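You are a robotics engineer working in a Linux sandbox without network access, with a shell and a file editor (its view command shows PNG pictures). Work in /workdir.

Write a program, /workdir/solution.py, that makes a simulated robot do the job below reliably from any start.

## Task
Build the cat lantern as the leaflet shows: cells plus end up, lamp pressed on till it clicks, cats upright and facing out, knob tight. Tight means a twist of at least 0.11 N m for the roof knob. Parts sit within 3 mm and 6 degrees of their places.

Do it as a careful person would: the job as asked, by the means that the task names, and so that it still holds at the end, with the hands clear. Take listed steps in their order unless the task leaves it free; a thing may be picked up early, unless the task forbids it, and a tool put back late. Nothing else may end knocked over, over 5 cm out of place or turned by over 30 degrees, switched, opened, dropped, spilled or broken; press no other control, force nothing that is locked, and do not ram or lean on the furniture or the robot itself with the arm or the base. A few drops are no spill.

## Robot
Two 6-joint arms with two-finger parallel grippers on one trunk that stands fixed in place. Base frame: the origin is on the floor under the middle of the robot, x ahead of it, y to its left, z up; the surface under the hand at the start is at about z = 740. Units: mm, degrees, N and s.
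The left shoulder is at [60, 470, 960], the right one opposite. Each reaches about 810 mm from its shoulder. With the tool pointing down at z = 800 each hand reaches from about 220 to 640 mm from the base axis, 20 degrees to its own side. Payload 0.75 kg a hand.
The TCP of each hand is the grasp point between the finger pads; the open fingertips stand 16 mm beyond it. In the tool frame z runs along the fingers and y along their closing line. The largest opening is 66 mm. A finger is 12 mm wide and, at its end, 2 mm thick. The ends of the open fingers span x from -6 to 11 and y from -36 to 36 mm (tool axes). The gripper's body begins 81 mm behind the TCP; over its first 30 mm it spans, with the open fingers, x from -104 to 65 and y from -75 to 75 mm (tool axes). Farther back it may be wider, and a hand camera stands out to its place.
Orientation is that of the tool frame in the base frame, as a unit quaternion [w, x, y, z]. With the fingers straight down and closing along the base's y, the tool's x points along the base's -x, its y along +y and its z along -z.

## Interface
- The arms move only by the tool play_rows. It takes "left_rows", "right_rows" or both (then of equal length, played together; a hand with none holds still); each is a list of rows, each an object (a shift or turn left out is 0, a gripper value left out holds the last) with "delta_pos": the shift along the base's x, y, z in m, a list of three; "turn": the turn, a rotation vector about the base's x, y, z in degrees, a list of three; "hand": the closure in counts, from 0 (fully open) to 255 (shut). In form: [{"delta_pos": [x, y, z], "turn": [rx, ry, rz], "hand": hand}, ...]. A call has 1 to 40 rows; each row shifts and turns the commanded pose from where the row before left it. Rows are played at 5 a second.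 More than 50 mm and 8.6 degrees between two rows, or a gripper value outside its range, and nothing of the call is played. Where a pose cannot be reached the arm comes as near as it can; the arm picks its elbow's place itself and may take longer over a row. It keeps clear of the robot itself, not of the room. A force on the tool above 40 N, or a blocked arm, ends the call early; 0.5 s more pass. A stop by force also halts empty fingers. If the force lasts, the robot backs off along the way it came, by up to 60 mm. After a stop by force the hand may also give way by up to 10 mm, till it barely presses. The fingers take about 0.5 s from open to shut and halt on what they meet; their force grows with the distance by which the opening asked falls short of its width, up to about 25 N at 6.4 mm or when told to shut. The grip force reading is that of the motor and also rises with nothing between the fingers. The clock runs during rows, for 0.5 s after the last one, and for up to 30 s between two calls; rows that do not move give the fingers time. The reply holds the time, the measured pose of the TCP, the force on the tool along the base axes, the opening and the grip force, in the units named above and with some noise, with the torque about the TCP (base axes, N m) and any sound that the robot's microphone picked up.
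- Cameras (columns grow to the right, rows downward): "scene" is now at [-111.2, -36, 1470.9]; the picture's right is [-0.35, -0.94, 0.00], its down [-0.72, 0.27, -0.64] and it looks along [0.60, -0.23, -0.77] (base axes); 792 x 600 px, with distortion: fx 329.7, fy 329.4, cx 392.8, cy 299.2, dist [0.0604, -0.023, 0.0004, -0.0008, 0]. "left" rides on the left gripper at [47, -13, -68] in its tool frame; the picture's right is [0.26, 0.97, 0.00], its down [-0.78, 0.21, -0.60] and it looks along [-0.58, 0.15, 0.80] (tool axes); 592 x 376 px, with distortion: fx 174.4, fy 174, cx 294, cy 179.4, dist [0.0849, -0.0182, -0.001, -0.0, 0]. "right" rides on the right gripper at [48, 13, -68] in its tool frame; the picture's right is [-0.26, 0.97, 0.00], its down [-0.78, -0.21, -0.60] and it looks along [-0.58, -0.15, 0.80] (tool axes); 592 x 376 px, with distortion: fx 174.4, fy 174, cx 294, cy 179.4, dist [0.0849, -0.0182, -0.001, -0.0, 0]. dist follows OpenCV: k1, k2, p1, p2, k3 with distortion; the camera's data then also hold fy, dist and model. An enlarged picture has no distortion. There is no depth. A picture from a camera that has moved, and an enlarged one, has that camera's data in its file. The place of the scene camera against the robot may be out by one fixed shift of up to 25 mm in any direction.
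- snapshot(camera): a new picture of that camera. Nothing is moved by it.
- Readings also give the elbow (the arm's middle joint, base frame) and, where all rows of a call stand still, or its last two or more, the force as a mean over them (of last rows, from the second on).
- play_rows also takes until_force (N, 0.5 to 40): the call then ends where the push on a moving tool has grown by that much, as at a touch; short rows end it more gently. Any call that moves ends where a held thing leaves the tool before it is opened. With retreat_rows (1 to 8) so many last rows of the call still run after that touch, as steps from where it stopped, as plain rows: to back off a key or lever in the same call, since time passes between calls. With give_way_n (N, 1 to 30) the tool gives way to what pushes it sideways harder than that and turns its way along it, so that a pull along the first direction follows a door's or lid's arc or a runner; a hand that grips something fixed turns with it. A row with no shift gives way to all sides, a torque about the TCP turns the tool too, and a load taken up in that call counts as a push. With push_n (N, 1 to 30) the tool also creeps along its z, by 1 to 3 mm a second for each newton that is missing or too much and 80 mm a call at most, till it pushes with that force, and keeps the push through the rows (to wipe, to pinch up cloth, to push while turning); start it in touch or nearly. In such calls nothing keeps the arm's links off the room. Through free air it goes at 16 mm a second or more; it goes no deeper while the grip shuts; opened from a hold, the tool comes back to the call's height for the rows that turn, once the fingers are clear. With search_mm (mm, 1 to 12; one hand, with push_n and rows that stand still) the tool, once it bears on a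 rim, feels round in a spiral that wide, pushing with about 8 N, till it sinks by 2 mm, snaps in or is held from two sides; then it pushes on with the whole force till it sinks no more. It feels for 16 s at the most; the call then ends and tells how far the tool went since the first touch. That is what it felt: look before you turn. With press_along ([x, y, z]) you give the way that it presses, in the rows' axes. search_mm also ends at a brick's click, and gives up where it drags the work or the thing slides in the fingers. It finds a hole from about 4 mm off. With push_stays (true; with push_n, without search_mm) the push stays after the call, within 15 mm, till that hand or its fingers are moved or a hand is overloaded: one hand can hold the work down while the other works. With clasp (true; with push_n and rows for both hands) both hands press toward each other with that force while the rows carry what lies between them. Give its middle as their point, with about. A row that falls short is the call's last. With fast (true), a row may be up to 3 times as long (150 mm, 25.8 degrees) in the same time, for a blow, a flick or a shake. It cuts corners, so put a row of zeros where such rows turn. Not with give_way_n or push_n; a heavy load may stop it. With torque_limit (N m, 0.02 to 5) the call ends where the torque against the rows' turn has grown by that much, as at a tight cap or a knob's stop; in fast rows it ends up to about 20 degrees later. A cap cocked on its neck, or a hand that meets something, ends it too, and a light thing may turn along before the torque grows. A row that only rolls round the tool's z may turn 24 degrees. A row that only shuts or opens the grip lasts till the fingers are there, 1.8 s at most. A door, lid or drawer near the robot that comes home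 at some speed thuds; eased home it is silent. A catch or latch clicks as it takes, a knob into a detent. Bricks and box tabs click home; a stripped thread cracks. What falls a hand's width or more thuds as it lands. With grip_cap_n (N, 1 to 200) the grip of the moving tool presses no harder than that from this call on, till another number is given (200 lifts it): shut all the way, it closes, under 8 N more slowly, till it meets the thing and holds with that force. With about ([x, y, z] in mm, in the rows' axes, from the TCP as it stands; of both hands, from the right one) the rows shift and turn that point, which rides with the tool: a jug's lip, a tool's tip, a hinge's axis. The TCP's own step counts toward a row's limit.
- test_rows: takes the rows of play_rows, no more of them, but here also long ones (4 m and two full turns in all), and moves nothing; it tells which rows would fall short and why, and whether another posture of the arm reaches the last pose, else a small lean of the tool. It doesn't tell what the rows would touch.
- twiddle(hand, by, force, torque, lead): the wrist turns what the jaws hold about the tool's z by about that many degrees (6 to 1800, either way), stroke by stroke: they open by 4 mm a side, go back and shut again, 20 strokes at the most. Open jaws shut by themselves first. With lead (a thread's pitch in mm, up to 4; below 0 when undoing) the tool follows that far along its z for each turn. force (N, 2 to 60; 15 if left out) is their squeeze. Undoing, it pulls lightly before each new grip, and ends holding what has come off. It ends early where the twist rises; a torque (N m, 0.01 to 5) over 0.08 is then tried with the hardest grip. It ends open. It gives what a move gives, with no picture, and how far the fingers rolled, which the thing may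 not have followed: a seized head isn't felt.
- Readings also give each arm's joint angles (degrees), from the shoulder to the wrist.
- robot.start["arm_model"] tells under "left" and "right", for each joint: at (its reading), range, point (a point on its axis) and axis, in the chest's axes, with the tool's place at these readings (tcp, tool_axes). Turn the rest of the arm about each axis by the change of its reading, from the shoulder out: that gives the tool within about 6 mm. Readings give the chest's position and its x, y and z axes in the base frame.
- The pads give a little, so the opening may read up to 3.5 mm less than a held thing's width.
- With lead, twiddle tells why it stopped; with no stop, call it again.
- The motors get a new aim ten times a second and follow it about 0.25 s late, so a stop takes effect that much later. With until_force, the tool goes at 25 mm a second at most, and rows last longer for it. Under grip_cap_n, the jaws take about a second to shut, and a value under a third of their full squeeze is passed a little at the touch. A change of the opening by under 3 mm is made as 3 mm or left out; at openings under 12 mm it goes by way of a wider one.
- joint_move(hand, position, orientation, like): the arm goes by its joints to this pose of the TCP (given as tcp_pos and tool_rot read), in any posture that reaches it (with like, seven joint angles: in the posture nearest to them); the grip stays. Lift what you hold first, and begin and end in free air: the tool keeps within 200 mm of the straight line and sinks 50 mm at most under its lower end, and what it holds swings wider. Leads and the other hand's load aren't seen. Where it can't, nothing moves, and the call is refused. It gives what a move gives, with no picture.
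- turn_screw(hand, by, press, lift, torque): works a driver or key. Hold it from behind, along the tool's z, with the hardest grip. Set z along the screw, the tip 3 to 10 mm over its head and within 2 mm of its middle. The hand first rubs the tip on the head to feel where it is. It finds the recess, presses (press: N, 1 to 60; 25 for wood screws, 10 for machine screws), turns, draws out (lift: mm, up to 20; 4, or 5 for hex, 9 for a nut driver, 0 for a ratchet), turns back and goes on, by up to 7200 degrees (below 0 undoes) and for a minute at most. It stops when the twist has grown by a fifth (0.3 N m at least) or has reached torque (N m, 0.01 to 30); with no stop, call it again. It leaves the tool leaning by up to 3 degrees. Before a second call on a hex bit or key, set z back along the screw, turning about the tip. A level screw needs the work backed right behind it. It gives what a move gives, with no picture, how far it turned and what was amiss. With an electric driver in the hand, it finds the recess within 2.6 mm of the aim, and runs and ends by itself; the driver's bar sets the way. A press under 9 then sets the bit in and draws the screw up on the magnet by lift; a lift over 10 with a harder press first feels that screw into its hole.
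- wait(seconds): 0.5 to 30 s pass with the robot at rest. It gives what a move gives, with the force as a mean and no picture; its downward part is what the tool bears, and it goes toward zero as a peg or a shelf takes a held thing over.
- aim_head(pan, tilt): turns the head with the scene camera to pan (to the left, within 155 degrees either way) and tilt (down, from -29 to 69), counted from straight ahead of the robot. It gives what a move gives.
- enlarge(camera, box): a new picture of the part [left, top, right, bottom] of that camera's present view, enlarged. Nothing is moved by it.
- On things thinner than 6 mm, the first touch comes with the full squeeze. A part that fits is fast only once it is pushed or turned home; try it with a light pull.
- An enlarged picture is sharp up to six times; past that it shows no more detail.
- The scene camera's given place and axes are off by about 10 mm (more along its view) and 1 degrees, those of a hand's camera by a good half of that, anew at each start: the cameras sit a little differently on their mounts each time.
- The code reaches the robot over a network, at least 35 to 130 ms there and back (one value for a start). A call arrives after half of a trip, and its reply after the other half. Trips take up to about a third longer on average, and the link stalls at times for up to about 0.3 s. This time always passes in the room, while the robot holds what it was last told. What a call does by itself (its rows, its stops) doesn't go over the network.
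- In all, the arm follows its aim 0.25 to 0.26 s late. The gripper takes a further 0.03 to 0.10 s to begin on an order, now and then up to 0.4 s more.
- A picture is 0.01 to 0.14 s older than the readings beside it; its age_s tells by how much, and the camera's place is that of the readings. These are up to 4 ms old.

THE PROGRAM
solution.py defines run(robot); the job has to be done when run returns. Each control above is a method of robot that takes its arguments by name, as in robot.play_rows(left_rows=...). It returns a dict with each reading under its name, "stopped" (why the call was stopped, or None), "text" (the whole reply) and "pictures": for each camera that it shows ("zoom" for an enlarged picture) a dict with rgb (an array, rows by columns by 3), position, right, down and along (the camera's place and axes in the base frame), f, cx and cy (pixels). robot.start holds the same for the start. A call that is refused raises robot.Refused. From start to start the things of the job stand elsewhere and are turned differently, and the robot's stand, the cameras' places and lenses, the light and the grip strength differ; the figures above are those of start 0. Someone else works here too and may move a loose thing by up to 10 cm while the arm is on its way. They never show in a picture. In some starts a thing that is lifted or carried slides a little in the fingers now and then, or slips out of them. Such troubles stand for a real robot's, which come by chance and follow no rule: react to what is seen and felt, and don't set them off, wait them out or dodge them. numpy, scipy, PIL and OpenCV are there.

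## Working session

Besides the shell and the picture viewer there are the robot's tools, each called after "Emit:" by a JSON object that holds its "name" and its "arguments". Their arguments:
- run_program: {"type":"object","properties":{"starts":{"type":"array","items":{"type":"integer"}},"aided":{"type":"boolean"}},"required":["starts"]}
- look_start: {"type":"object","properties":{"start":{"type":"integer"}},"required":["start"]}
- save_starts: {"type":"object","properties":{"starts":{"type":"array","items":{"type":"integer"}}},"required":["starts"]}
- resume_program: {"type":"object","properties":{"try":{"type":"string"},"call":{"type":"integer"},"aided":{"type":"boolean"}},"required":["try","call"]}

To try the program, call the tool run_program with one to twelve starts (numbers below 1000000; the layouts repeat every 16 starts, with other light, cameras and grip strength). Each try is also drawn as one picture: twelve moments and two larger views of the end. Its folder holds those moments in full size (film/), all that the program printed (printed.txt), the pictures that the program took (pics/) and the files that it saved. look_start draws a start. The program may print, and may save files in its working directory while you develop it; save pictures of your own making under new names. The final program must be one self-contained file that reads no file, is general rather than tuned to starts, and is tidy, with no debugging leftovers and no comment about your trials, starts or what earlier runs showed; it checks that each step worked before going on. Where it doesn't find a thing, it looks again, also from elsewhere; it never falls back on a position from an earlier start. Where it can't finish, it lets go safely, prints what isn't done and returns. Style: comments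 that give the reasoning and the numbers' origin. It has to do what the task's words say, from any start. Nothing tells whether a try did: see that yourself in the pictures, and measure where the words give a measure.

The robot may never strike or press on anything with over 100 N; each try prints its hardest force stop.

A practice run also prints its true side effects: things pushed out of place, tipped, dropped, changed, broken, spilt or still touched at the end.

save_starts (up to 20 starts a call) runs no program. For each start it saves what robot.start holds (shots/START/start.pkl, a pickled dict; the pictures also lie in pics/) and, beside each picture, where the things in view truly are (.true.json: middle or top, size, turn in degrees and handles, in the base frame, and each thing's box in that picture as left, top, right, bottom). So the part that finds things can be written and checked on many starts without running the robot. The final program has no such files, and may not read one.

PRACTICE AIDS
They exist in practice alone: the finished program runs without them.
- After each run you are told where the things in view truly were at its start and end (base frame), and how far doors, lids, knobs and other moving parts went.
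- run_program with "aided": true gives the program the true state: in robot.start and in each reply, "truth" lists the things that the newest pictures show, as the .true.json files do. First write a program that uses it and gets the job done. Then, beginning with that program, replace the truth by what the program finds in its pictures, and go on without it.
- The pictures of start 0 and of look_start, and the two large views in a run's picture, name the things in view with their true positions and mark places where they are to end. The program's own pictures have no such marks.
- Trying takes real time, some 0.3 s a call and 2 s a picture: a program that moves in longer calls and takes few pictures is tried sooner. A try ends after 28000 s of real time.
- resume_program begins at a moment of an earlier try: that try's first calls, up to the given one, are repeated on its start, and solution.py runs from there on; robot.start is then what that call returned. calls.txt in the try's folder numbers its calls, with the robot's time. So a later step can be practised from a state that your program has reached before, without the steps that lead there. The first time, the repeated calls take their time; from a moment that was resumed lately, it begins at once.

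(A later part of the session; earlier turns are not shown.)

```bash
cd /workdir && cat src/60_bench.py
```

```text
# ---------------------------------------------------------------- looking and moving at the bench

class Trouble(Exception):
    """A step did not work."""


def pointing(azimuth, tilt, roll=0):
    """The tool's axes when it leans out by tilt toward azimuth, rolled about its own z."""
    return about(2, azimuth) @ about(1, 180 - tilt) @ about(2, roll)


def around(point, size):
    """The corners of a box that reaches so far from a point."""
    return point + (np.indices((2, 2, 2)).reshape(3, -1).T * 2 - 1) * np.array(size)


class Bench:
    """The robot, the board before it and the things that are known to be there."""

    def __init__(self, robot):
        self.robot = robot
        self.arms = [Arm(robot, 'right'), Arm(robot, 'left')]
        self.eye = Frame(np.eye(4))
        self.deck = Frame(np.eye(4), shape=DECK)
        self.board, self.base = Frame(at(), shape=BOARD), Frame(at(), shape=BASE)
        self.leaflet = Frame(at(*LEAFLET_REST), shape=WEDGE)
        self.parts, self.surveyed = kit_in_holders(), False

    def other(self, arm):
        return self.arms[arm is self.arms[0]]

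    def solids(self):
        return [self.board, self.base, self.deck, *self.parts, *self.arms[0].body, *self.arms[1].body]

    def room(self, without=(), besides=()):
        things = [p for p in self.parts if p.parent is None and p not in without]
        return Room([self.board, self.base, self.deck, self.leaflet, *things, *besides])

    def look(self, arm, points=None, most=6):
        """A picture from an arm's camera, or the scene camera, enlarged on these points."""
        name, camera = (arm.side, arm.camera) if arm else ('scene', self.eye)
        lens = self.robot.start['pictures'][name]
        size = np.array(lens['rgb'].shape[1::-1])
        middle, half = size / 2, size / 2
        if points is not None:
            seen = carry(inv(camera.place()), points)
            flat = np.clip(seen[:, :2] / np.maximum(seen[:, 2:], 1), -2, 2)
            pixels = flat * (1 + lens['dist'][0] * (flat ** 2).sum(1, keepdims=True)) * lens['f']
            pixels = np.clip(pixels + [lens['cx'], lens['cy']], 0, size)
            half = half * np.clip(((np.ptp(pixels, axis=0) + 12) / size).max(), 1 / most, 1)
            middle = np.clip((pixels.min(0) + pixels.max(0)) / 2, half, size - half)
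        reply = self.robot.enlarge(camera=name, box=np.round(np.r_[middle - half, middle + half]).astype(int).tolist())
        return View(reply['pictures']['zoom'], camera)

    def rest_joints(self, arm):
        """Beside the board's end and high over it, where the arm hides nothing from the scene camera."""
        return joints_for(pose((235, 20 * arm.sign, 110), pointing(0, 10)))

    def rest(self, arm):
        if np.abs(arm.q - self.rest_joints(arm)).max() > 3:
            self.travel(arm, self.rest_joints(arm))

    def passable(self, arm, path, room, crowd, berth):
        """Whether the arm and what it holds keep clear along these joint readings, by this share of the margins."""
        poses = np.array([arm.tool_at(q) for q in path])
        tips, roots, palm = hand_points(arm.side, arm.width)
        load = [carry(p.T, p.points) for p in self.parts if p.parent is arm.tool]
        forearms = np.array([T @ arm.wrist(q) for T, q in zip(poses, path)])
        bodies = [(poses, np.concatenate([tips[::3], roots, *load]), 4), (poses, palm, 6),
                  (forearms, FOREARM_POINTS, 10)]
        # Fast rows cut corners, so the farther from its ends, the wider a berth the path needs.
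        gone = norm(poses[:, None, :3, 3] - poses[[0, -1], :3, 3], axis=2).min(1)
        for frames, points, least in bodies:
            for far, margin in ((-1, least), (15, 8), (30, 12), (45, 18)):
                if not room.clear(frames[1:][gone[1:] > far], points, int(margin * berth)).all():
                    return False
            placed = points[::3] @ frames[:, :3, :3].transpose(0, 2, 1) + frames[:, None, :3, 3]
            gaps = crowd.query(placed, distance_upper_bound=41)[0].min(1)
            if (gaps < np.clip(gone * 0.6, 10, 40) * berth)[1:].any():
                return False
        return True

    def route(self, arm, goal):
        """The stops and the pace of a way to these joint readings: straight, over the things or round them."""
        room, other = self.room(), self.other(arm)
        crowd = cKDTree(np.concatenate(
            [carry(other.tool.T, np.concatenate(hand_points(other.side, other.width))),
             carry(other.forearm.T, FOREARM_POINTS),
             *(carry(p.place(), p.points) for p in self.parts if p.parent is other.tool)]))

        def moved(q, rise, back):
            T = arm.tool_at(q)
            for inward in range(0, 200, 15):
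                near = arm.joints(shifted(T, Z * rise - T[:3, 2] * back - inward * heading(q[0])))
                if near[2] > LOWEST[2]:
                    break
            return np.clip(near, LOWEST, HIGHEST)

        detours = [[]]
        for rise, back in ((50, 0), (0, 70), (100, 0), (50, 120), (160, 0)):
            first, last = moved(arm.q, rise, back), moved(goal, rise, back)
            detours += [[first], [last], [first, last]]
        detours += [[first, self.rest_joints(arm), last] for first, last in detours[3::3]]
        # Among tall things the hand may have to go and come along its fingers.
        outs, ins = ([], [moved(arm.q, 0, 35)]), ([goal], [moved(goal, 0, 35), goal])
        routes = [out + detour + last for detour in detours for out in outs for last in ins]
        # Where there is no wide way, a narrow one is taken slowly.
        for berth, stops in ((berth, stops) for berth in (1, 0.5) for stops in routes):
            # About 10 mm lie between the checked poses, by how far a degree of each joint takes the hand.
            path = np.concatenate([np.linspace(a, b, int(np.abs((b - a) * [9, 9, 7, 4, 4, 2]).max() / 10) + 2)[1:]
                                   for a, b in zip([arm.q] + stops, stops)])
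            if self.passable(arm, np.r_[[arm.q], path], room, crowd, berth):
                #dbg dbg('travel',arm.side,len(stops),goal,'NARROW'*(berth<1))
                return stops, berth ** 1.5
        return None

    def get_clear(self, arm):
        """Lifts a hand, and what it holds, straight out from among the things."""
        load = [carry(part.place(), part.points) for part in self.parts if part.parent is arm.tool]
        points = np.concatenate([carry(arm.tool.T, hand_points(arm.side, arm.width)[0]), *load])
        rise = (self.room().height(points, 12) - points[:, 2]).max() + 8
        #dbg if rise>0: dbg('GET CLEAR',arm.side,rise)
        if rise > 0:
            arm.slide(shifted(arm.tool.T, Z * rise), 6, free=False)

    def travel(self, arm, goal):
        """Takes an arm to these joint readings.  A hand that is hemmed in rises first."""
        arm.goal, way = goal, self.route(arm, goal)
        if way is None:
            self.get_clear(arm)
            way = self.route(arm, goal)
        if way is None:
            raise Trouble(f'no clear way for the {arm.side} arm')
        if arm.swing(*way)['stopped']:
            raise Trouble(f'the {arm.side} arm met something on its way')

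    def find_board(self):
        """Clears the view, and finds the board with the scene camera."""
        for arm in self.arms:
            arm.swing([self.rest_joints(arm)])
        self.robot.aim_head(pan=0, tilt=50)
        for _ in range(3):
            picture = self.robot.enlarge(camera='scene', box=[132, 90, 660, 490])['pictures']['zoom']
            # The search spans 220 mm round the middle of both arms' reach, over a table 740 mm high.
            self.eye.T = at(-430, 60, TABLE_Z - 740) @ camera_pose(picture)
            things = [self.board, self.base, *self.parts]
            if register(View(picture, self.eye), self.eye, things, [], 220) > 0.45:
                break
        else:
            raise Trouble('the board with the kit is not in view')
        self.find_leaflet(View(picture, self.eye))
        self.deck.T = self.eye.T @ inv(camera_pose(picture))
        self.deck.T = at(*self.deck.T[:2, 3], TABLE_Z - 740, bearing(self.deck.T[:, 0]))
        for arm in self.arms:
            arm.stand = self.deck.T @ arm.shoulder
            arm.update()

    def find_leaflet(self, view):
        """Puts the leaflet in place of the wedge that has stood for it."""
        tries = [Frame(at(*LEAFLET_REST) @ at(y=y), spread((20, 25, 0.3), (0.1, 0.5, 6)), shape=LEAFLET)
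                 for y in (-60, 0, 60)]
        fits = [fit([view], [leaflet], [leaflet], self.parts)[0] for leaflet in tries]
        #dbg dbg('leaflet',fits,tries[np.argmax(fits)].T[:3,3])
        if max(fits) > 0.75:
            self.leaflet = tries[np.argmax(fits)]

    def calibrate(self, arm):
        """Looks at the board with the wrist in several postures."""
        things = [self.board, self.base, *self.parts]
        aim = np.array([10, 190, 20] if arm.sign > 0 else [0, -40, 10])
        outward = bearing(aim - arm.stand[:3, 3])
        for aside, tilt, roll in ((0, 25, 0), (0, 45, 75), (50, 40, -20), (-45, 35, 10), (0, 15, -80), (0, 55, -10)):
            R = pointing(outward + aside * arm.sign, tilt, roll)
            poses = np.array([pose(aim - R[:, 2] * far, R) for far in range(150, 330, 15)])
            good = self.room().takes_hand(poses, arm.side, WIDEST, (60, 60, 60))
            good &= room_in_joints(arm.joints(poses)) > 0
            if not good.any():
                continue
            self.travel(arm, arm.joints(poses[good][0]))
            view = self.look(arm, around(aim, (110, 110, 20)), most=1.6)
            if arm.sightings:
                arm.tool.cov = arm.tool_doubt()
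                agree, _, (arm.tool.cov,) = fit([view], things, [arm.tool], self.solids())
            else:
                agree = register(view, arm.tool, things, arm.body, 100)
            #dbg dbg('cal',arm.side,agree,change_of(arm.tool_at(arm.q),arm.tool.T)); keep(view,things,self.solids(),'cal')
            if agree > 0.45:
                arm.calibrate()
            arm.update()
        if len(arm.sightings) < 4:
            raise Trouble(f'the {arm.side} camera does not make out the board')
        self.deck.T = arm.base() @ inv(arm.shoulder)

    def vantage(self, arm, point, eyes):
        """Joint readings that put an arm's camera at one of these places, with the point in plain view."""
        outward = bearing(point - arm.stand[:3, 3])
        turns = np.array([pointing(outward + aside, tilt, roll) for aside in (0, -40, 40, -90, 90)
                          for tilt in range(0, 80, 15) for roll in range(-150, 151, 30)])
        poses = np.tile(np.eye(4), (len(eyes), len(turns), 1, 1))
        poses[..., :3, :3] = turns
        poses[..., :3, 3] = np.array(eyes)[:, None] - turns @ arm.camera.T[:3, 3]
        poses = poses.reshape(-1, 4, 4)
        # The fingers fill the picture's lower part, so the point should show well above its middle.
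        lenses = poses @ arm.camera.T
        seen = unit(((point - lenses[:, :3, 3])[:, None] @ lenses[:, :3, :3])[:, 0])
        aslant = np.arccos(seen @ unit(np.array([0, -0.42, 1]))) / RAD
        q = arm.joints(poses)
        cost = aslant + 0.1 * np.abs(q - arm.q).max(1) + 10 * (np.arange(len(poses)) // len(turns))
        good = np.flatnonzero((aslant < 20) & (room_in_joints(q) > 0))
        good = good[self.room().takes_hand(poses[good], arm.side, arm.width, (25, 25, 25))]
        return q[good[np.argmin(cost[good])]] if len(good) else None

    def covers(self):
        """The robot's own parts, which may hide things."""
        return [self.deck, *self.arms[0].body, *self.arms[1].body]

    def known(self):
        """The things whose edges should show in a picture."""
        return [self.board, self.base, *self.parts] + [self.leaflet] * (self.leaflet.shape is LEAFLET)

    def locate_tool(self, arm, view):
        """Finds an arm's pose from the known things in a view of its camera, and learns from it.

        Returns False if the things should show in the view, but do not.
        """
        arm.tool.cov = arm.tool_doubt() + SCATTER
        things = [self.board, self.base, *(p for p in self.parts if p.parent is None)]
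        agree, count, (cov,) = fit([view], things, [arm.tool], self.solids())
        #dbg dbg('  tool',arm.side,agree,count,change_of(arm.tool_at(arm.q),arm.tool.T))
        if agree < 0.45 or count < 150:
            arm.update()
            return count < 150
        seen, arm.tool.cov = arm.camera.place(), cov
        arm.calibrate()
        arm.anchor(seen)
        return True

    def follow_board(self):
        """The board slides under a sideways push of some newtons; then all else moves against it."""
        view = self.look(None, around(0 * Z, (BOARD_X, BOARD_Y, 0)))
        room = Frame(np.eye(4))
        view.camera = Frame(self.eye.T, parent=room)
        for shift, far in ((1.5, False), (12, False), (5, True)):
            room.T, room.cov = np.eye(4), spread((shift, shift, 0.02), (0.002, 0.002, shift / 6))
            if far:
                room.T = board_offsets(view, [self.board, self.base], self.covers(), 120, range(-30, 31, 3))[0]
            agree = fit([view], [self.board, self.base], [room], self.solids())[0]
            if agree > 0.5:
                break
        moved = norm(change_of(np.eye(4), room.T) * [1, 1, 0, 0, 0, BOARD_Y * RAD])
        #dbg if moved>.3 or agree<.6: dbg('  board',agree,change_of(np.eye(4), room.T))
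        if agree > 0.5 and moved > 0.7:
            for arm in self.arms:
                arm.shift(room.T)
            beside = [p for p in self.parts if p.parent is None and (np.abs(p.middle()[:2]) > [BOARD_X, BOARD_Y]).any()]
            for thing in [self.eye, self.deck, self.leaflet, *beside]:
                thing.T = room.T @ thing.T

    def overview(self):
        """Enlarged pictures of the whole table from the scene camera, whose pose they refine."""
        for arm in self.arms:
            self.rest(arm)
            # Wide open, the fingers hide least from the hand's camera.
            if arm.width < WIDEST - 2:
                arm.grip(WIDEST)
        if self.surveyed:
            self.follow_board()
        self.surveyed = True
        views = [self.look(None, around((x, y, 0), (120, 165, 0))).freeze(self.covers())
                 for x in (-125, 85) for y in (-330, 0, 330)]
        for _ in range(2):
            self.eye.cov = transfer(self.eye.T) @ spread(1.5, 0.5) @ transfer(self.eye.T).T
            fit(views, [self.board, self.base, *self.parts], [self.eye], [], wide=False)
        return views

    def near_view(self, arm, point, eyes, size):
        """A view round a point from the first of these places that an arm's camera reaches, in a list; else none."""
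        q = self.vantage(arm, point, eyes)
        if q is None:
            return []
        try:
            self.rest(self.other(arm))
            self.travel(arm, q)
        except Trouble:
            return []
        view = self.look(arm, around(point, size), most=3)
        self.locate_tool(arm, view)
        return [note_light(view.freeze(self.covers()), self.board, self.known())]

    def views_from_above(self, points):
        """Views of these points of the table, each taken by the nearer arm."""
        views = []
        for arm in self.arms:
            for point in (np.array([x, y, 10]) for x, y in points if (y > 50) == (arm.sign > 0)):
                home = unit((arm.stand[:3, 3] - point) * [1, 1, 0])
                eyes = [point + Z * 220 + home * k for k in (0, 50, 100, 160)]
                views += self.near_view(arm, point, eyes, (125, 125, 20))
        return views

    def second_look(self, part):
        """A slanting view of a part from near by, from a side where little hides it."""
        room, points, middle = Room(self.known()), carry(part.T, part.points[::7]), part.middle()

        def hidden(eye):
            lines = points + np.linspace(0.02, 1, 60)[:, None, None] * (eye - points)
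            return round((room.height(lines) > lines[..., 2]).any(0).mean(), 1)

        eyes = sorted((middle + (110 + part.shape.radius) * unit(heading(azimuth) + Z * slope)
                       for slope in (1, 2) for azimuth in range(0, 360, 30)), key=hidden)
        arms = sorted(self.arms, key=lambda arm: norm(arm.stand[:3, 3] - middle))
        size = 30 + part.shape.radius
        return self.near_view(arms[0], middle, eyes, size) or self.near_view(arms[1], middle, eyes, size)

    def search(self, wanted, hints):
        """Looks for parts of the wanted kinds, first at the hints.  Returns those found, and strikes them off."""
        found, doubtful, checked = [], [], []
        points = [(x, y) for x, ys in ((-150, (-300, -70, 140, 350)), (90, (-300, -70, 140, 300, 420))) for y in ys]
        for hint in hints:
            hint.cov = doubt_at(hint, 1.5, (2, 2, 6))
        if hints:
            points.sort(key=lambda point: norm(point - hints[0].middle()[:2]))
        elsewhere = [(x, y) for x in (-190, -30, 140) for y in (-400, -185, 35, 245, 450)]
        tiles = [note_light(view, self.board, self.known()) for view in self.overview()]
        views = list(tiles)

        def is_new(part, others):
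            return part.kind in wanted and not any(overlap(part, other) for other in others)

        def take(searched, least, hints):
            """Accepts the guesses that rate over least, and keeps weaker ones for a second look."""
            room = Room([thing for thing in self.known() if thing not in found])
            for seen, part in identify(wanted, searched, views, self.known(), room, hints) if wanted else []:
                if seen > least and is_new(part, self.parts):
                    #dbg dbg('found',part.kind.name,seen,part.middle(),angle_between(part.T[:3,2],Z))
                    wanted.remove(part.kind)
                    self.parts.append(part)
                    found.append(part)
                elif seen > 0.2:
                    doubtful.append((seen, part))

        # Stray edges of like colour can bear out nearly half of an outline, so a sure find needs more than that.
        for batch in (points[:2], points[2:], elsewhere) if hints else (points, elsewhere):
            above = self.views_from_above(batch) if wanted else []
            views += above
            for k, searched in enumerate([tiles] + [[view] for view in above]):
                take(searched, 0.56, () if k else hints)
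            most = len(checked) + 2 + 2 * len(wanted)
            for seen, part in sorted(doubtful, key=lambda guess: -guess[0]):
                if len(checked) < most and is_new(part, self.parts + [c for c in checked if c.kind is part.kind]):
                    #dbg dbg('doubtful',part.kind.name,seen,part.middle(),angle_between(part.T[:3,2],Z))
                    checked.append(part)
                    near = self.second_look(part)
                    #dbg for v in near: keep(v,[part],self.known(),'second')
                    views += near
                    take(near, 0.5, [part])
        take(views, 0.42, [*hints, *checked])
        return found

    def find(self, kinds, hints=()):
        """Finds a part for each of these kinds.  hints are parts in poses where one may well be."""
        wanted, found = list(kinds), []
        # A thing that is moved during a search shows in two places, and is only found by the next.
        for _ in range(2):
            found += self.search(wanted, hints)
            if not wanted:
                return found
        raise Trouble(f'a {wanted[0].name} is nowhere to be seen')

    def measure(self, arm, part, guesses, bearers=(), focus=None):
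        """Measures a part against an arm's tool; returns whether it is made out.

        guesses are poses with their covariances, the likeliest first; a later one has to fit clearly
        better.  The hand's camera gives the finest measure across its view, and the scene camera the depth.
        """
        part.T = guesses[0][0]
        wide = self.look(arm, around(part.middle(), 110), most=1.6)
        if not self.locate_tool(arm, wide):
            self.follow_board()
            self.locate_tool(arm, wide)
        points = np.concatenate([carry(part.place() @ inv(part.T) @ T, part.points[::5]) for T, _ in guesses])
        views = [self.look(None, points), self.look(arm, np.r_[points, around(part.middle(), 20)], most=5)]
        if focus is not None:
            views.append(self.look(arm, focus, most=5))
        # The scene camera's pose was found on the board, and holds less well high over it.
        eye = views[0].camera = Frame(self.eye.T, spread(0.3 + max(part.middle()[2], 0) / 300, 0.001))
        solids, weights = self.solids(), [0.5, 1, 1][:len(views)]

        def agreement():
            agree = [Outline(view, [part], solids).agreement() for view in views]
            #dbg part.note=[(round(float(a.mean()),2),len(a)) for a in agree if len(a)]
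            # Seen edge on, a panel looks the same however it has tipped; so no view may speak against it.
            if part.kind is PANELS and any(len(a) > 60 and a.mean() < 0.33 for a in agree):
                return 0
            return np.dot(weights, [a.sum() for a in agree]) / (np.dot(weights, [len(a) for a in agree]) + 15)

        tried = []
        for part.T, part.cov in guesses:
            fit(views, [part], [part], solids)
            if part.kind is PANELS and find_slide(part, views, solids):
                fit(views, [part], [part], solids, wide=False)
            tried.append((agreement() - 0.05 * bool(tried), part.T, part.cov))
            if max(t[0] for t in tried) > (0.6 if tried[1:] and part.kind is not PANELS else 0.82):
                break
        _, part.T, part.cov = max(tried, key=lambda t: t[0])
        if part.kind is POSTS:
            find_slide(part, views, solids)
            if focus is None:
                find_spin(part, views, solids)
        for bearer in bearers:
            fit(views, [bearer], [bearer], solids)
        arm.tool.cov = SCATTER
        things = [self.board, self.base, part, *bearers]
        fit(views + [wide], things, [arm.tool, eye, part, *bearers], solids, wide=False)
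        arm.anchor(arm.camera.place())
        # A post's grooves, black in black, make up half of its edges and may not show.
        seen = agreement() > (0.35 if part.kind is POSTS else 0.42)
        #dbg dbg('  measure',part.kind.name,part.note,np.array([t[0] for t in tried]),change_of(guesses[0][0],part.T))
        #dbg for v in views: keep(v,things,solids,part.kind.name)
        if not seen:
            part.T = guesses[0][0]
        return seen
```

```bash
cd /workdir && cat src/70_building.py
```

```text
# ---------------------------------------------------------------- building

class Lost(Trouble):
    """A part is not where it was thought to be."""

    def __init__(self, part):
        super().__init__(f'the {part.kind.name} is not where it was')
        self.part = part


def doubt_in_hand(part, shift, angle):
    """A held part's covariance.  Between the pads it can slide, and swing about their closing line."""
    J = transfer(pose(-PINCH) @ part.T)
    return J @ spread((shift, 0.6, shift), (0.8, angle, 2)) @ J.T


def guided(seat, bearers, height):
    """A seat, shifted and turned as far as its guides stand off their own seats at a height over it."""
    if not bearers:
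        return seat
    meant = np.concatenate([around([*b.seat[:2, 3], seat[2, 3] + height], (3, 3, 0)) for b in bearers])
    found = np.concatenate([carry(b.T @ inv(b.seat), points) for b, points in zip(bearers, meant.reshape(-1, 8, 3))])
    a, b = ((points - points.mean(0)) @ [1, 1j, 0] for points in (meant, found))
    yaw = np.angle((b * a.conj()).sum()) / RAD
    return pose(found.mean(0) * [1, 1, 0]) @ at(yaw=yaw) @ pose(-meant.mean(0) * [1, 1, 0]) @ seat


def nearest_turn(part, seat):
    """The seat, turned as the part's shape allows to where the part is."""
    return min(seat @ part.kind.turns, key=lambda T: norm(T[:3, 0] - part.T[:3, 0]))


def sits(part, seat):
    """Whether a part is at its seat, within the task's 3 mm and 6 degrees."""
    kind, seat = part.kind, nearest_turn(part, seat)
    miss = change_of(seat, part.T)
    heights = (carry(part.T, part.points) - carry(seat, part.points))[:, 2] - kind.proud / 2
    # A cell shows little of its ends, so its height is measured less well.
    return (norm(miss[:2]) < 2.5 and norm(miss[3:5]) < 5 and (abs(miss[5]) < 6 or kind.folds == 24)
            and np.abs(heights).max() < 3 + kind.proud / 2 + (kind is CELLS))


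class Builder:
    """Takes the parts one by one to their seats, and checks each move by sight and touch."""

    def __init__(self, robot):
        self.bench = Bench(robot)
        self.undone = [kind.name for kind, seats in STEPS for _ in seats] + ['tightening the knob']

    def holder(self, part):
        """The arm whose fingers still hold a part.  The pads give by up to 3.5 mm, on the thin panels by 1.2."""
        return next((arm for arm in self.bench.arms
                     if part.parent is arm.tool and arm.width > max(part.width - 5, 0.8)), None)

    def check_held(self, part):
        if self.holder(part) is None:
            raise Lost(part)

    def measure_held(self, arm, part, bearers=(), focus=None):
        """Measures a part in the hand: first as if it had stayed put, then as if it had slid."""
        self.check_held(part)
        guesses = [(part.T, doubt_in_hand(part, *doubt)) for doubt in ((0.7, 0.8), (2, 4), (5, 14))]
        if not self.bench.measure(arm, part, guesses, bearers, focus):
            raise Trouble(f'the {part.kind.name} cannot be made out in the hand')
        if norm(change_of(guesses[0][0], part.T)[3:]) > 15:
            raise Trouble(f'the {part.kind.name} has turned in the fingers')

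    def take(self, arm, part, grip, width, most=200):
        """With the open hand BACK mm from a part: measures it, reaches for it and shuts the fingers.

        Returns the part's pose in the tool's frame.
        """
        cov = part.cov
        for last in (False, False, True):
            if not self.bench.measure(arm, part, [(part.T, cov), (part.T, 9 * cov)]):
                raise Lost(part)
            miss = change_of(arm.tool.T, part.place() @ grip @ at(z=-BACK))
            if norm(miss[:3]) > 20 or norm(miss[3:]) > 15:
                raise Trouble(f'the {part.kind.name} has moved')
            if last or norm(miss[:2]) < 2.5 and norm(miss[3:]) < 4:
                break
            arm.slide(part.place() @ grip @ at(z=-BACK))
        goal = part.place() @ grip
        arm.slide(goal @ at(z=-14), 8)
        ahead = np.zeros(3)
        for slack in (1.4, 1.4, 1.7, 2, 2.5, 3):
            stopped = arm.slide(goal @ pose(ahead), 8, free=False)['stopped']
            miss = change_of(goal, arm.tool.T)
            #dbg dbg('  reached',ahead,miss,arm.force)
            if stopped or norm(miss[:3]) < slack:
                break
            # About half of a miss is chance.  The rest is made up for, but by too little to press hard.
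            ahead = np.clip(ahead - miss[:3] / 2, -4, 4)
        if norm(miss[:3]) < 3:
            if part.kind is PANELS and width > 10:
                # A flat panel offers 3 mm of edge, so the tips feel for the ground; and it must not buckle.
                arm.slide(goal @ pose(ahead + Z * 2), 2, free=False, push=2)
                miss, most = change_of(goal, arm.tool.T), 8
            arm.grip(0, most)
            #dbg dbg('gripped',part.kind.name,arm.width,change_of(goal,arm.tool.T),arm.force)
            if max(width - 4, 0.8) < arm.width < width + 1.5:
                # The pads centre the part and square it to themselves.
                return inv(nudged(grip, miss * [1, 0, 1, 0, 1, 0]))
            arm.grip(opened(width))
        arm.slide(goal @ at(z=-BACK), free=False)
        raise Trouble(f'the fingers did not get hold of the {part.kind.name}')

    def come_near(self, arm, T, width):
        """Brings an arm's open hand BACK mm from a tool pose, with the other arm out of the way."""
        self.bench.rest(self.bench.other(arm))
        arm.grip(opened(width))
        self.bench.travel(arm, arm.joints(T @ at(z=-BACK)))

    def pick(self, part, arm, grip, width):
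        """Takes a part and lifts it clear of its neighbours."""
        self.come_near(arm, part.T @ grip, width)
        part.cov = doubt_at(part, (2, 2, 0.7), (1.5, 1.5, 3))
        held = self.take(arm, part, grip, width)
        rise = headroom(part.kind, part.T, self.bench.room([part]))
        part.parent, part.T, part.width, part.astray = arm.tool, held, width, True
        arm.slide(shifted(arm.tool.T, Z * rise), 7)
        self.check_held(part)

    def let_go(self, arm, part):
        arm.grip(opened(part.width))
        part.attach(None)
        arm.slide(arm.tool.T @ at(z=-BACK), 8, free=False)

    def hand_over(self, giver, part, meeting, grip, width):
        """Passes a part to the other hand.  The giver opens only once the taker has hold of it."""
        bench, taker = self.bench, self.bench.other(giver)
        bench.travel(giver, giver.joints(meeting))
        self.measure_held(giver, part)
        taker.grip(opened(width))
        bench.travel(taker, taker.joints(part.place() @ grip @ at(z=-BACK)))
        part.cov = doubt_at(part, 1.5, 0.7)
        held = self.take(taker, part, grip, width)
        giver.grip(opened(part.width))
        part.parent, part.T, part.width = taker.tool, held, width
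        giver.slide(giver.tool.T @ at(z=-BACK - 20), 10)
        self.measure_held(taker, part)

    def set_down(self, arm, part, spot):
        """Stands a held part on the board, pressing lightly so that it surely bears there."""
        self.bench.travel(arm, arm.joints(shifted(spot, Z * 25) @ inv(part.T)))
        self.measure_held(arm, part)
        arm.slide(shifted(spot, Z * 5) @ inv(part.T), 6)
        arm.slide(shifted(spot, -Z) @ inv(part.T), 2, free=False, push=1)
        #dbg dbg('SET DOWN',part.kind.name,change_of(spot,part.place()),arm.force)
        self.let_go(arm, part)
        part.T = at(*part.T[:2, 3], 0, bearing(part.T[:3, 0]))

    def read_cat(self, arm, panel):
        """Shows a held panel's faces to the scene camera, and turns its frame to match the cat."""
        bench = self.bench
        point = np.array([-100, bench.deck.T[1, 3] + 120 * arm.sign, 200])
        toward = unit(bench.eye.T[:3, 3] - point)
        turns = pointing(*np.mgrid[0:360:20, 0:121:15, 0:360:20].reshape(3, -1))
        joints = arm.joints(pose(point - turns @ carry(panel.T, PANEL.middle), turns))
        # The hand has to stay beside the panel or behind it.
        costs = strain(arm, joints) + np.where(turns[..., 2] @ toward > -0.4, 0, np.inf)
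        for face in (panel.T[:3, 0], -panel.T[:3, 0]):
            k = np.argmin(costs + (angle_between(turns @ face, toward) / 20) ** 2)
            bench.travel(arm, joints[k])
            self.measure_held(arm, panel)
            view = bench.look(None, carry(panel.place(), panel.points))
            others = [thing for thing in bench.solids() if thing is not panel]
            likeness = [cat_likeness(view, Part(PANELS, panel.place() @ flip), others) for flip in FLIPS]
            #dbg dbg('CAT',np.array(likeness)); keep(view,[panel],others,'cat')
            if max(likeness) > 0.55:
                panel.T, panel.unread = panel.T @ FLIPS[np.argmax(likeness)], False
                return
        raise Trouble('the cat on a panel cannot be made out')

    def guides(self, kind, seat):
        """The seated parts that guide a part to this seat."""
        found = [p for p in self.bench.parts
                 if p.kind is kind.bearer and norm((p.seat - seat)[:2, 3]) < kind.shape.radius]
        for part in found:
            part.cov = spread(0.3, (0.8, 0.8, 1)) if part.kind is POSTS else spread((1, 1, 0.5), (0.5, 0.5, 1))
        return found

    def lower(self, arm, part, seat, drop):
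        """Brings a held part over its seat and lets it down, feeling and looking whether it goes in."""
        bench, kind, ahead, touches = self.bench, part.kind, np.zeros(3), 0

        def aim(height):
            """The pictures may be a millimetre off; so after two vain touches the aim goes round at that distance."""
            aside = heading(137 * touches) * (touches > 1 and kind is not KNOBS)
            return shifted(guided(seat, self.guides(kind, seat), height), Z * height + aside)

        def reached():
            return (part.place() - seat)[2, 3]

        def sink(height, pace, push=0):
            """Goes toward a height over the seat; returns the height that the part has reached."""
            free = min(height, reached()) > kind.entry + 2
            arm.slide(shifted(aim(height), ahead * (height < kind.entry + 2)) @ inv(part.T), pace, free, push)
            self.check_held(part)
            #dbg dbg('  down',height,push,(part.place()-aim(height))[:3,3],arm.force)
            return reached()

        def in_line(slack):
            """Looks at the part's lower end, and tells whether it is within slack mm of its way down."""
            lowest = carry(part.place(), part.points[part.points[:, 2] < 8])
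            focus = np.r_[lowest, around(carry(seat, Z * kind.entry), 16)]
            self.measure_held(arm, part, self.guides(kind, seat), focus)
            miss = change_of(aim(reached()), part.place())
            #dbg dbg('  line',miss,reached())
            return norm(miss[:2]) < slack and norm(miss[3:]) < 4

        def goes_in():
            """Each move strays by half a millimetre, so a few light pushes also feel round for the way in."""
            if sink(kind.caught + 0.5, 2) < kind.caught:
                return True
            ahead[:2] = np.clip(ahead[:2] + (aim(kind.caught) - part.place())[:2, 3] / 2, -2, 2)
            return any(sink(kind.caught + 1.5 - push, 2, push) < kind.caught for push in (2, 3, 4))

        def goes_home():
            """A part that sticks deep in its guides slides on when it is let go; near their top it would fall out."""
            bottom = kind.proud + drop
            for height in (*np.arange(kind.caught - 9, bottom + 6, -18), bottom):
                if sink(height, 4) > height + 6:
                    return reached() < kind.caught - 12
            for push in () if drop else (2, 5):
                if sink(bottom - 1, 2, push) < bottom + 1:
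                    break
            return True

        rise = max(headroom(kind, seat, bench.room()), kind.entry + 8) + 6
        bench.travel(arm, arm.joints(aim(rise) @ inv(part.T)))
        self.measure_held(arm, part, self.guides(kind, seat))
        for _ in range(7):
            # The thread takes the knob at a touch, and it would then lift the roof; so it is only shifted.
            hooked = touches * (kind is KNOBS)
            sink(kind.caught if hooked else kind.entry + 5, 6)
            if hooked or in_line(2.5):
                if (goes_in() and in_line(1.8 + hooked / 3 if kind is KNOBS else 3)
                        and reached() < kind.caught + 1.5 and goes_home()):
                    return
                #dbg dbg('BLOCKED',kind.name)
                touches += 1
                bench.follow_board()
        sink(rise, 6)
        raise Trouble(f'the {kind.name} does not go into its seat')

    def check_seated(self, arm, part, seat, height):
        """Measures a part that was let go: first as if it sat right, this high over its seat, then as if it did not."""
        self.bench.follow_board()
        guide = guided(seat, self.guides(part.kind, seat), 0)
        guesses = [(shifted(guide, Z * (height + rise - 1)), spread((shift, shift, rise), angle))
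                   for shift, rise, angle in ((0.6, 1, 1), (2, 8, 5))]
        if not self.bench.measure(arm, part, guesses):
            raise Lost(part)
        #dbg dbg('SEATED',part.kind.name,change_of(seat,part.T))
        if not sits(part, seat):
            raise Trouble(f'the {part.kind.name} does not sit right')

    def bring(self, part, ways):
        """Takes a held part to its seat, or to a spot on the way; by the other hand where that is better."""
        bench, kind = self.bench, part.kind
        for more in (1, 0, 0, 0):
            self.check_held(part)
            arm, grip = self.holder(part), inv(part.T)
            bench.rest(bench.other(arm))
            if part.unread and part.width < 10:
                return self.read_cat(arm, part)
            direct, (_, k, d) = best_of(place_efforts(arm, bench.room(), kind, ways.seat, grip[None], part.width))
            relayed, stop = best_of(ways.relay(arm, grip[None], part.width))
            passing = ways.meeting(arm, grip, part.width, more) if min(direct, relayed) > PASSING else (np.inf,)
            #dbg dbg('bring',arm.side,direct,kind.drops[d],relayed,passing[0])
            if passing[0] < min(direct, relayed):
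                self.hand_over(arm, part, *passing[1:])
            elif relayed < direct:
                return self.set_down(arm, part, ways.spots[stop[0]] @ kind.turns[stop[2]])
            elif np.isfinite(direct):
                seat = ways.seat @ kind.turns[k]
                self.lower(arm, part, seat, kind.drops[d])
                if kind is KNOBS:
                    # It hangs loosely on the stud's end till the thread has taken it.
                    self.turn_knob(arm, part.place()[:3, 3], -1)
                self.let_go(arm, part)
                return self.check_seated(arm, part, seat, kind.proud)
            else:
                break
        raise Trouble(f'no hand can bring the {kind.name} to its place')

    def clicked(self):
        return any(word in sound for arm in self.bench.arms for sound in arm.sounds for word in ('snap', 'click'))

    def snap_lamp(self, lamp, seat):
        """Presses ever harder on the lamp's disc, with a fingertip on each side of its boss, till it clicks."""
        bench = self.bench
        # The disc is 8 mm thick, and the tips stand 16 mm beyond the TCP.
        turns = np.array([pointing(azimuth, tilt, roll - azimuth) for tilt in (0, 2, 4, 7, 11)
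                          for azimuth in range(0, 360, 30 if tilt else 360) for roll in range(0, 360, 15)])
        poses = pose(carry(lamp.T, Z * 8) - turns @ [PINCH[0], 0, 16], turns)
        moves = [(0, 0, True), (0, BACK, True)]
        costs = np.array([effort(arm, bench.room([lamp]), poses, 16, moves) for arm in bench.arms])
        cost, (a, k) = best_of(costs + angle_between(turns[..., 2], -Z) / 2)
        if np.isinf(cost):
            raise Trouble('no hand reaches the lamp from above')
        arm, before = bench.arms[a], lamp.T
        #dbg dbg('UPON',arm.side,cost,angle_between(poses[k,:3,2],-Z))
        self.come_near(arm, poses[k], 16)
        if not bench.measure(arm, lamp, [(lamp.T, spread((0.7, 0.7, 1.5), 1))]):
            raise Lost(lamp)
        touch = shifted(poses[k], (lamp.T - before)[:3, 3])
        arm.slide(touch @ at(z=-14), 8)
        arm.slide(touch, 4, free=False)
        # Push fits take up to 45 N.
        for force in range(16, 49, 4):
            stopped = arm.follow([arm.joints(touch @ at(z=1))] * 4, False, force)['stopped']
            #dbg dbg('  press',force,change_of(touch,arm.tool.T)[:3],arm.force,arm.sounds)
            if stopped or self.clicked():
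                break
        arm.slide(touch @ at(z=-BACK), 8, free=False)
        self.check_seated(arm, lamp, seat, 0)
        if not self.clicked() and (force < 36 or (lamp.T - seat)[2, 3] > LAMPS.proud / 2):
            raise Trouble('the lamp does not click home')

    def turn_knob(self, arm, axis, way):
        """Turns the held knob by one stroke, pushing lightly; returns whether it has met the roof."""
        path = stroke(arm, axis, arm.tool.T, way)
        stopped = len(path) and arm.follow(path, False, 3, torque_limit=0.1 if way < 0 else 0.5)['stopped']
        #dbg dbg('STROKE',arm.side,len(path)*8,axis,arm.q,arm.twist,arm.force,str(stopped)[:20])
        return bool(stopped) or arm.twist > 0.1

    def wring_knob(self, arm, axis):
        """Turns the held knob on by single degrees, pressing the roof into the frame; returns whether it is tight."""
        twists = []
        for q in arm.joints(screwed(arm.tool.T, axis, -np.arange(25))):
            arm.send([arm.command_for(q, push=5)])
            twists.append(arm.twist)
            #dbg dbg('  twist',arm.twist,arm.tool.T[:3,3],arm.force)
            # The wrist's friction adds about 0.06 N m to a reading and its noise 0.03, so a mean of
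            # 0.22 over three readings is safely over the 0.11 that is asked.
            if sum(twists[-3:]) > 3 * 0.22:
                # The twist has taken the roof to the end of its play.  Unpressed, it follows back to the middle.
                arm.follow(arm.joints(screwed(arm.tool.T, axis, np.arange(1, 4))), False)
                return True
        return False

    def tighten_knob(self, knob):
        """Screws the knob down, stroke by stroke: some six turns.  The last degrees get a grip of their own."""
        bench, way, down, knob.width = self.bench, -1, False, KNOBS.widths[0]
        for _ in range(45):
            knob.T, knob.cov = at(*knob.T[:3, 3]), spread((0.7, 0.7, 1), 1)
            try:
                arm, grip = best_stroke(bench, knob, way, down)
                self.come_near(arm, knob.T @ grip, knob.width)
                # At 12 N the pads slip on the knob at under 0.2 N m, which spares the thread.
                held = self.take(arm, knob, grip, knob.width, 200 if down or way > 0 else 12)
                axis, height = (arm.tool.T @ held)[:3, 3], (knob.T - knob.seat)[2, 3]
                #dbg dbg('KNOB',height,angle_between(knob.T[:3,2],Z),'lean',angle_between(arm.tool.T[:3,2],-Z),down)
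                tight = down and self.wring_knob(arm, axis)
                down = not down and (self.turn_knob(arm, axis, way) or height < 0.7) and way < 0
                self.let_go(arm, knob)
                # If it is tight but high, it or the roof is askew, and it is backed off by a stroke.
                way = 1 if tight else -1
                if tight:
                    self.check_seated(arm, knob, knob.seat, 0)
                    if (knob.T - knob.seat)[2, 3] < 2:
                        return
            except Trouble:
                #dbg dbg('TROUBLE knob',traceback.format_exc()[-120:])
                self.shun()
        raise Trouble('the knob does not get tight')

    def shun(self):
        """Has the arms keep away from the postures in which they last worked."""
        for arm in self.bench.arms:
            if arm.goal is not None and norm(arm.goal - self.bench.rest_joints(arm)) > 0:
                arm.shunned.append(arm.goal)

    def note_fall(self, part):
        """Takes a part that has slipped to lie straight below."""
        points = carry(part.place(), part.points)
        fall = max((points[:, 2] - self.bench.room().height(points)).min(), 0)
        part.parent, part.T = None, shifted(part.place(), -Z * fall)

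    def seek(self, lost, seat):
        """Finds a part anew: where it was, in its seat, back in its holder, or anywhere else."""
        bench, kind = self.bench, lost.kind
        bench.parts.remove(lost)
        hints = [Part(kind, T) for T in (lost.T, shifted(seat, Z * kind.proud), lost.home) if T is not None]
        if kind is PANELS:
            # A panel that tips in its rack leans by about 40 degrees over an end of the slot.
            hints += [Part(kind, pose(carry(lost.home, PANEL.middle) + [0, 16.5 * side, 5.5], turn(X * -40 * side))
                           @ pose(-PANEL.middle)) for side in (1, -1)]
        part, = bench.find([kind], hints)
        part.home, part.astray, part.unread = lost.home, True, kind is PANELS

    def recover(self, trouble, seat):
        """Readies another try, in other postures.  What has slipped or been moved is sought anew."""
        #dbg dbg('TROUBLE',trouble)
        self.shun()
        lost = trouble.part if isinstance(trouble, Lost) and not self.holder(trouble.part) else None
        for arm in self.bench.arms:
            for part in self.bench.parts:
                if part.parent is arm.tool and not self.holder(part):
                    # The fingers may have shut again on a thin end of it.
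                    arm.grip(opened(part.width))
                    self.note_fall(part)
                    lost = part
        for arm in self.bench.arms:
            self.bench.get_clear(arm)
        if lost:
            self.seek(lost, seat)

    def advance(self, ordered):
        """Takes a part a stage nearer to the first of these seats; returns whether it is there and fast."""
        bench, kind, seat = self.bench, ordered[0].kind, ordered[0].seat
        spare = [p for p in bench.parts if p.kind is kind and p.seat is None]
        astray = [p for p in spare if p.astray]
        for part in astray:
            if part.parent is None and sits(part, seat):
                if kind is LAMPS and not self.clicked():
                    self.snap_lamp(part, seat)
                part.seat, part.astray = nearest_turn(part, seat), False
                return True
        ways = Ways(bench, kind, seat, bench.room(astray), parking(bench, kind) if kind.stands else [])
        part = next((p for p in astray if p.parent), None)
        if part is None:
            # A part that has strayed goes first, unless it is hemmed in till others are gone.
            plans = [ways] + ordered[1:]
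            choice = astray and choose(bench, plans, astray) or choose(bench, plans, spare)
            if not choice:
                raise Trouble(f'no hand can bring a {kind.name} to its place')
            part, *how = choice
            #dbg dbg('CHOSE',kind.name,part.middle(),how[0].side,'tilt',angle_between(how[1][:3,2],-Z),carry(how[1],PINCH))
            self.pick(part, *how)
        self.bring(part, ways)
        return False

    def fill(self, ordered):
        """Puts a part in the first of these seats, in as many stages and tries as that takes, up to 16."""
        reason = Trouble(f'a {ordered[0].kind.name} does not get to its seat')
        #dbg mark(self.bench)
        for _ in range(16):
            try:
                if self.advance(ordered):
                    return
            except Trouble as trouble:
                reason = trouble
                self.recover(trouble, ordered[0].seat)
        raise reason

    def survey(self):
        """Finds the board, calibrates both arms against it, and finds the parts that have no fixed place."""
        bench = self.bench
        bench.find_board()
        for arm in bench.arms:
            bench.calibrate(arm)
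            bench.rest(arm)
        bench.find([CELLS, CELLS, CELLS, LAMPS, DIFFUSERS, ROOFS, KNOBS])

    def build(self):
        bench = self.bench
        self.survey()
        for kind, seats in STEPS:
            #dbg seats=[s for s in seats if kind not in SKIP and not any(p.seat is not None and p.kind is kind and norm((p.seat-s)[:3,3])<1 for p in bench.parts)]
            #dbg if not seats: continue
            ordered = in_order(bench, kind, seats)
            while ordered:
                self.fill(ordered)
                ordered.pop(0)
                self.undone.remove(kind.name)
                for arm in bench.arms:
                    arm.shunned.clear()
        self.tighten_knob(next(part for part in bench.parts if part.kind is KNOBS))

    def withdraw(self):
        """Sets down what is still held, on a free spot if that can be reached, and clears the hands."""
        bench = self.bench
        for arm in bench.arms:
            for part in [p for p in bench.parts if self.holder(p) is arm]:
                spots = [spot @ at(yaw=yaw) for spot in parking(bench, part.kind) for yaw in range(0, 360, 15)]
                spots = np.reshape(spots, (-1, 4, 4))
                cost, k = best_of(effort(arm, bench.room(), spots @ inv(part.T), part.width, letting_down(25, 0)))
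                with suppress(Trouble):
                    if np.isfinite(cost):
                        self.set_down(arm, part, spots[k])
                if part.parent:
                    self.let_go(arm, part)
        for arm in bench.arms:
            with suppress(Trouble):
                bench.rest(arm)


def run(robot):
    builder = Builder(robot)
    try:
        builder.build()
        print('The lantern is built.')
    except (Trouble, robot.Refused) as trouble:
        #dbg dbg('GAVE UP',trouble)
        print(f'Stopped: {trouble}.  Not done:', ', '.join(builder.undone))
    builder.withdraw()
```

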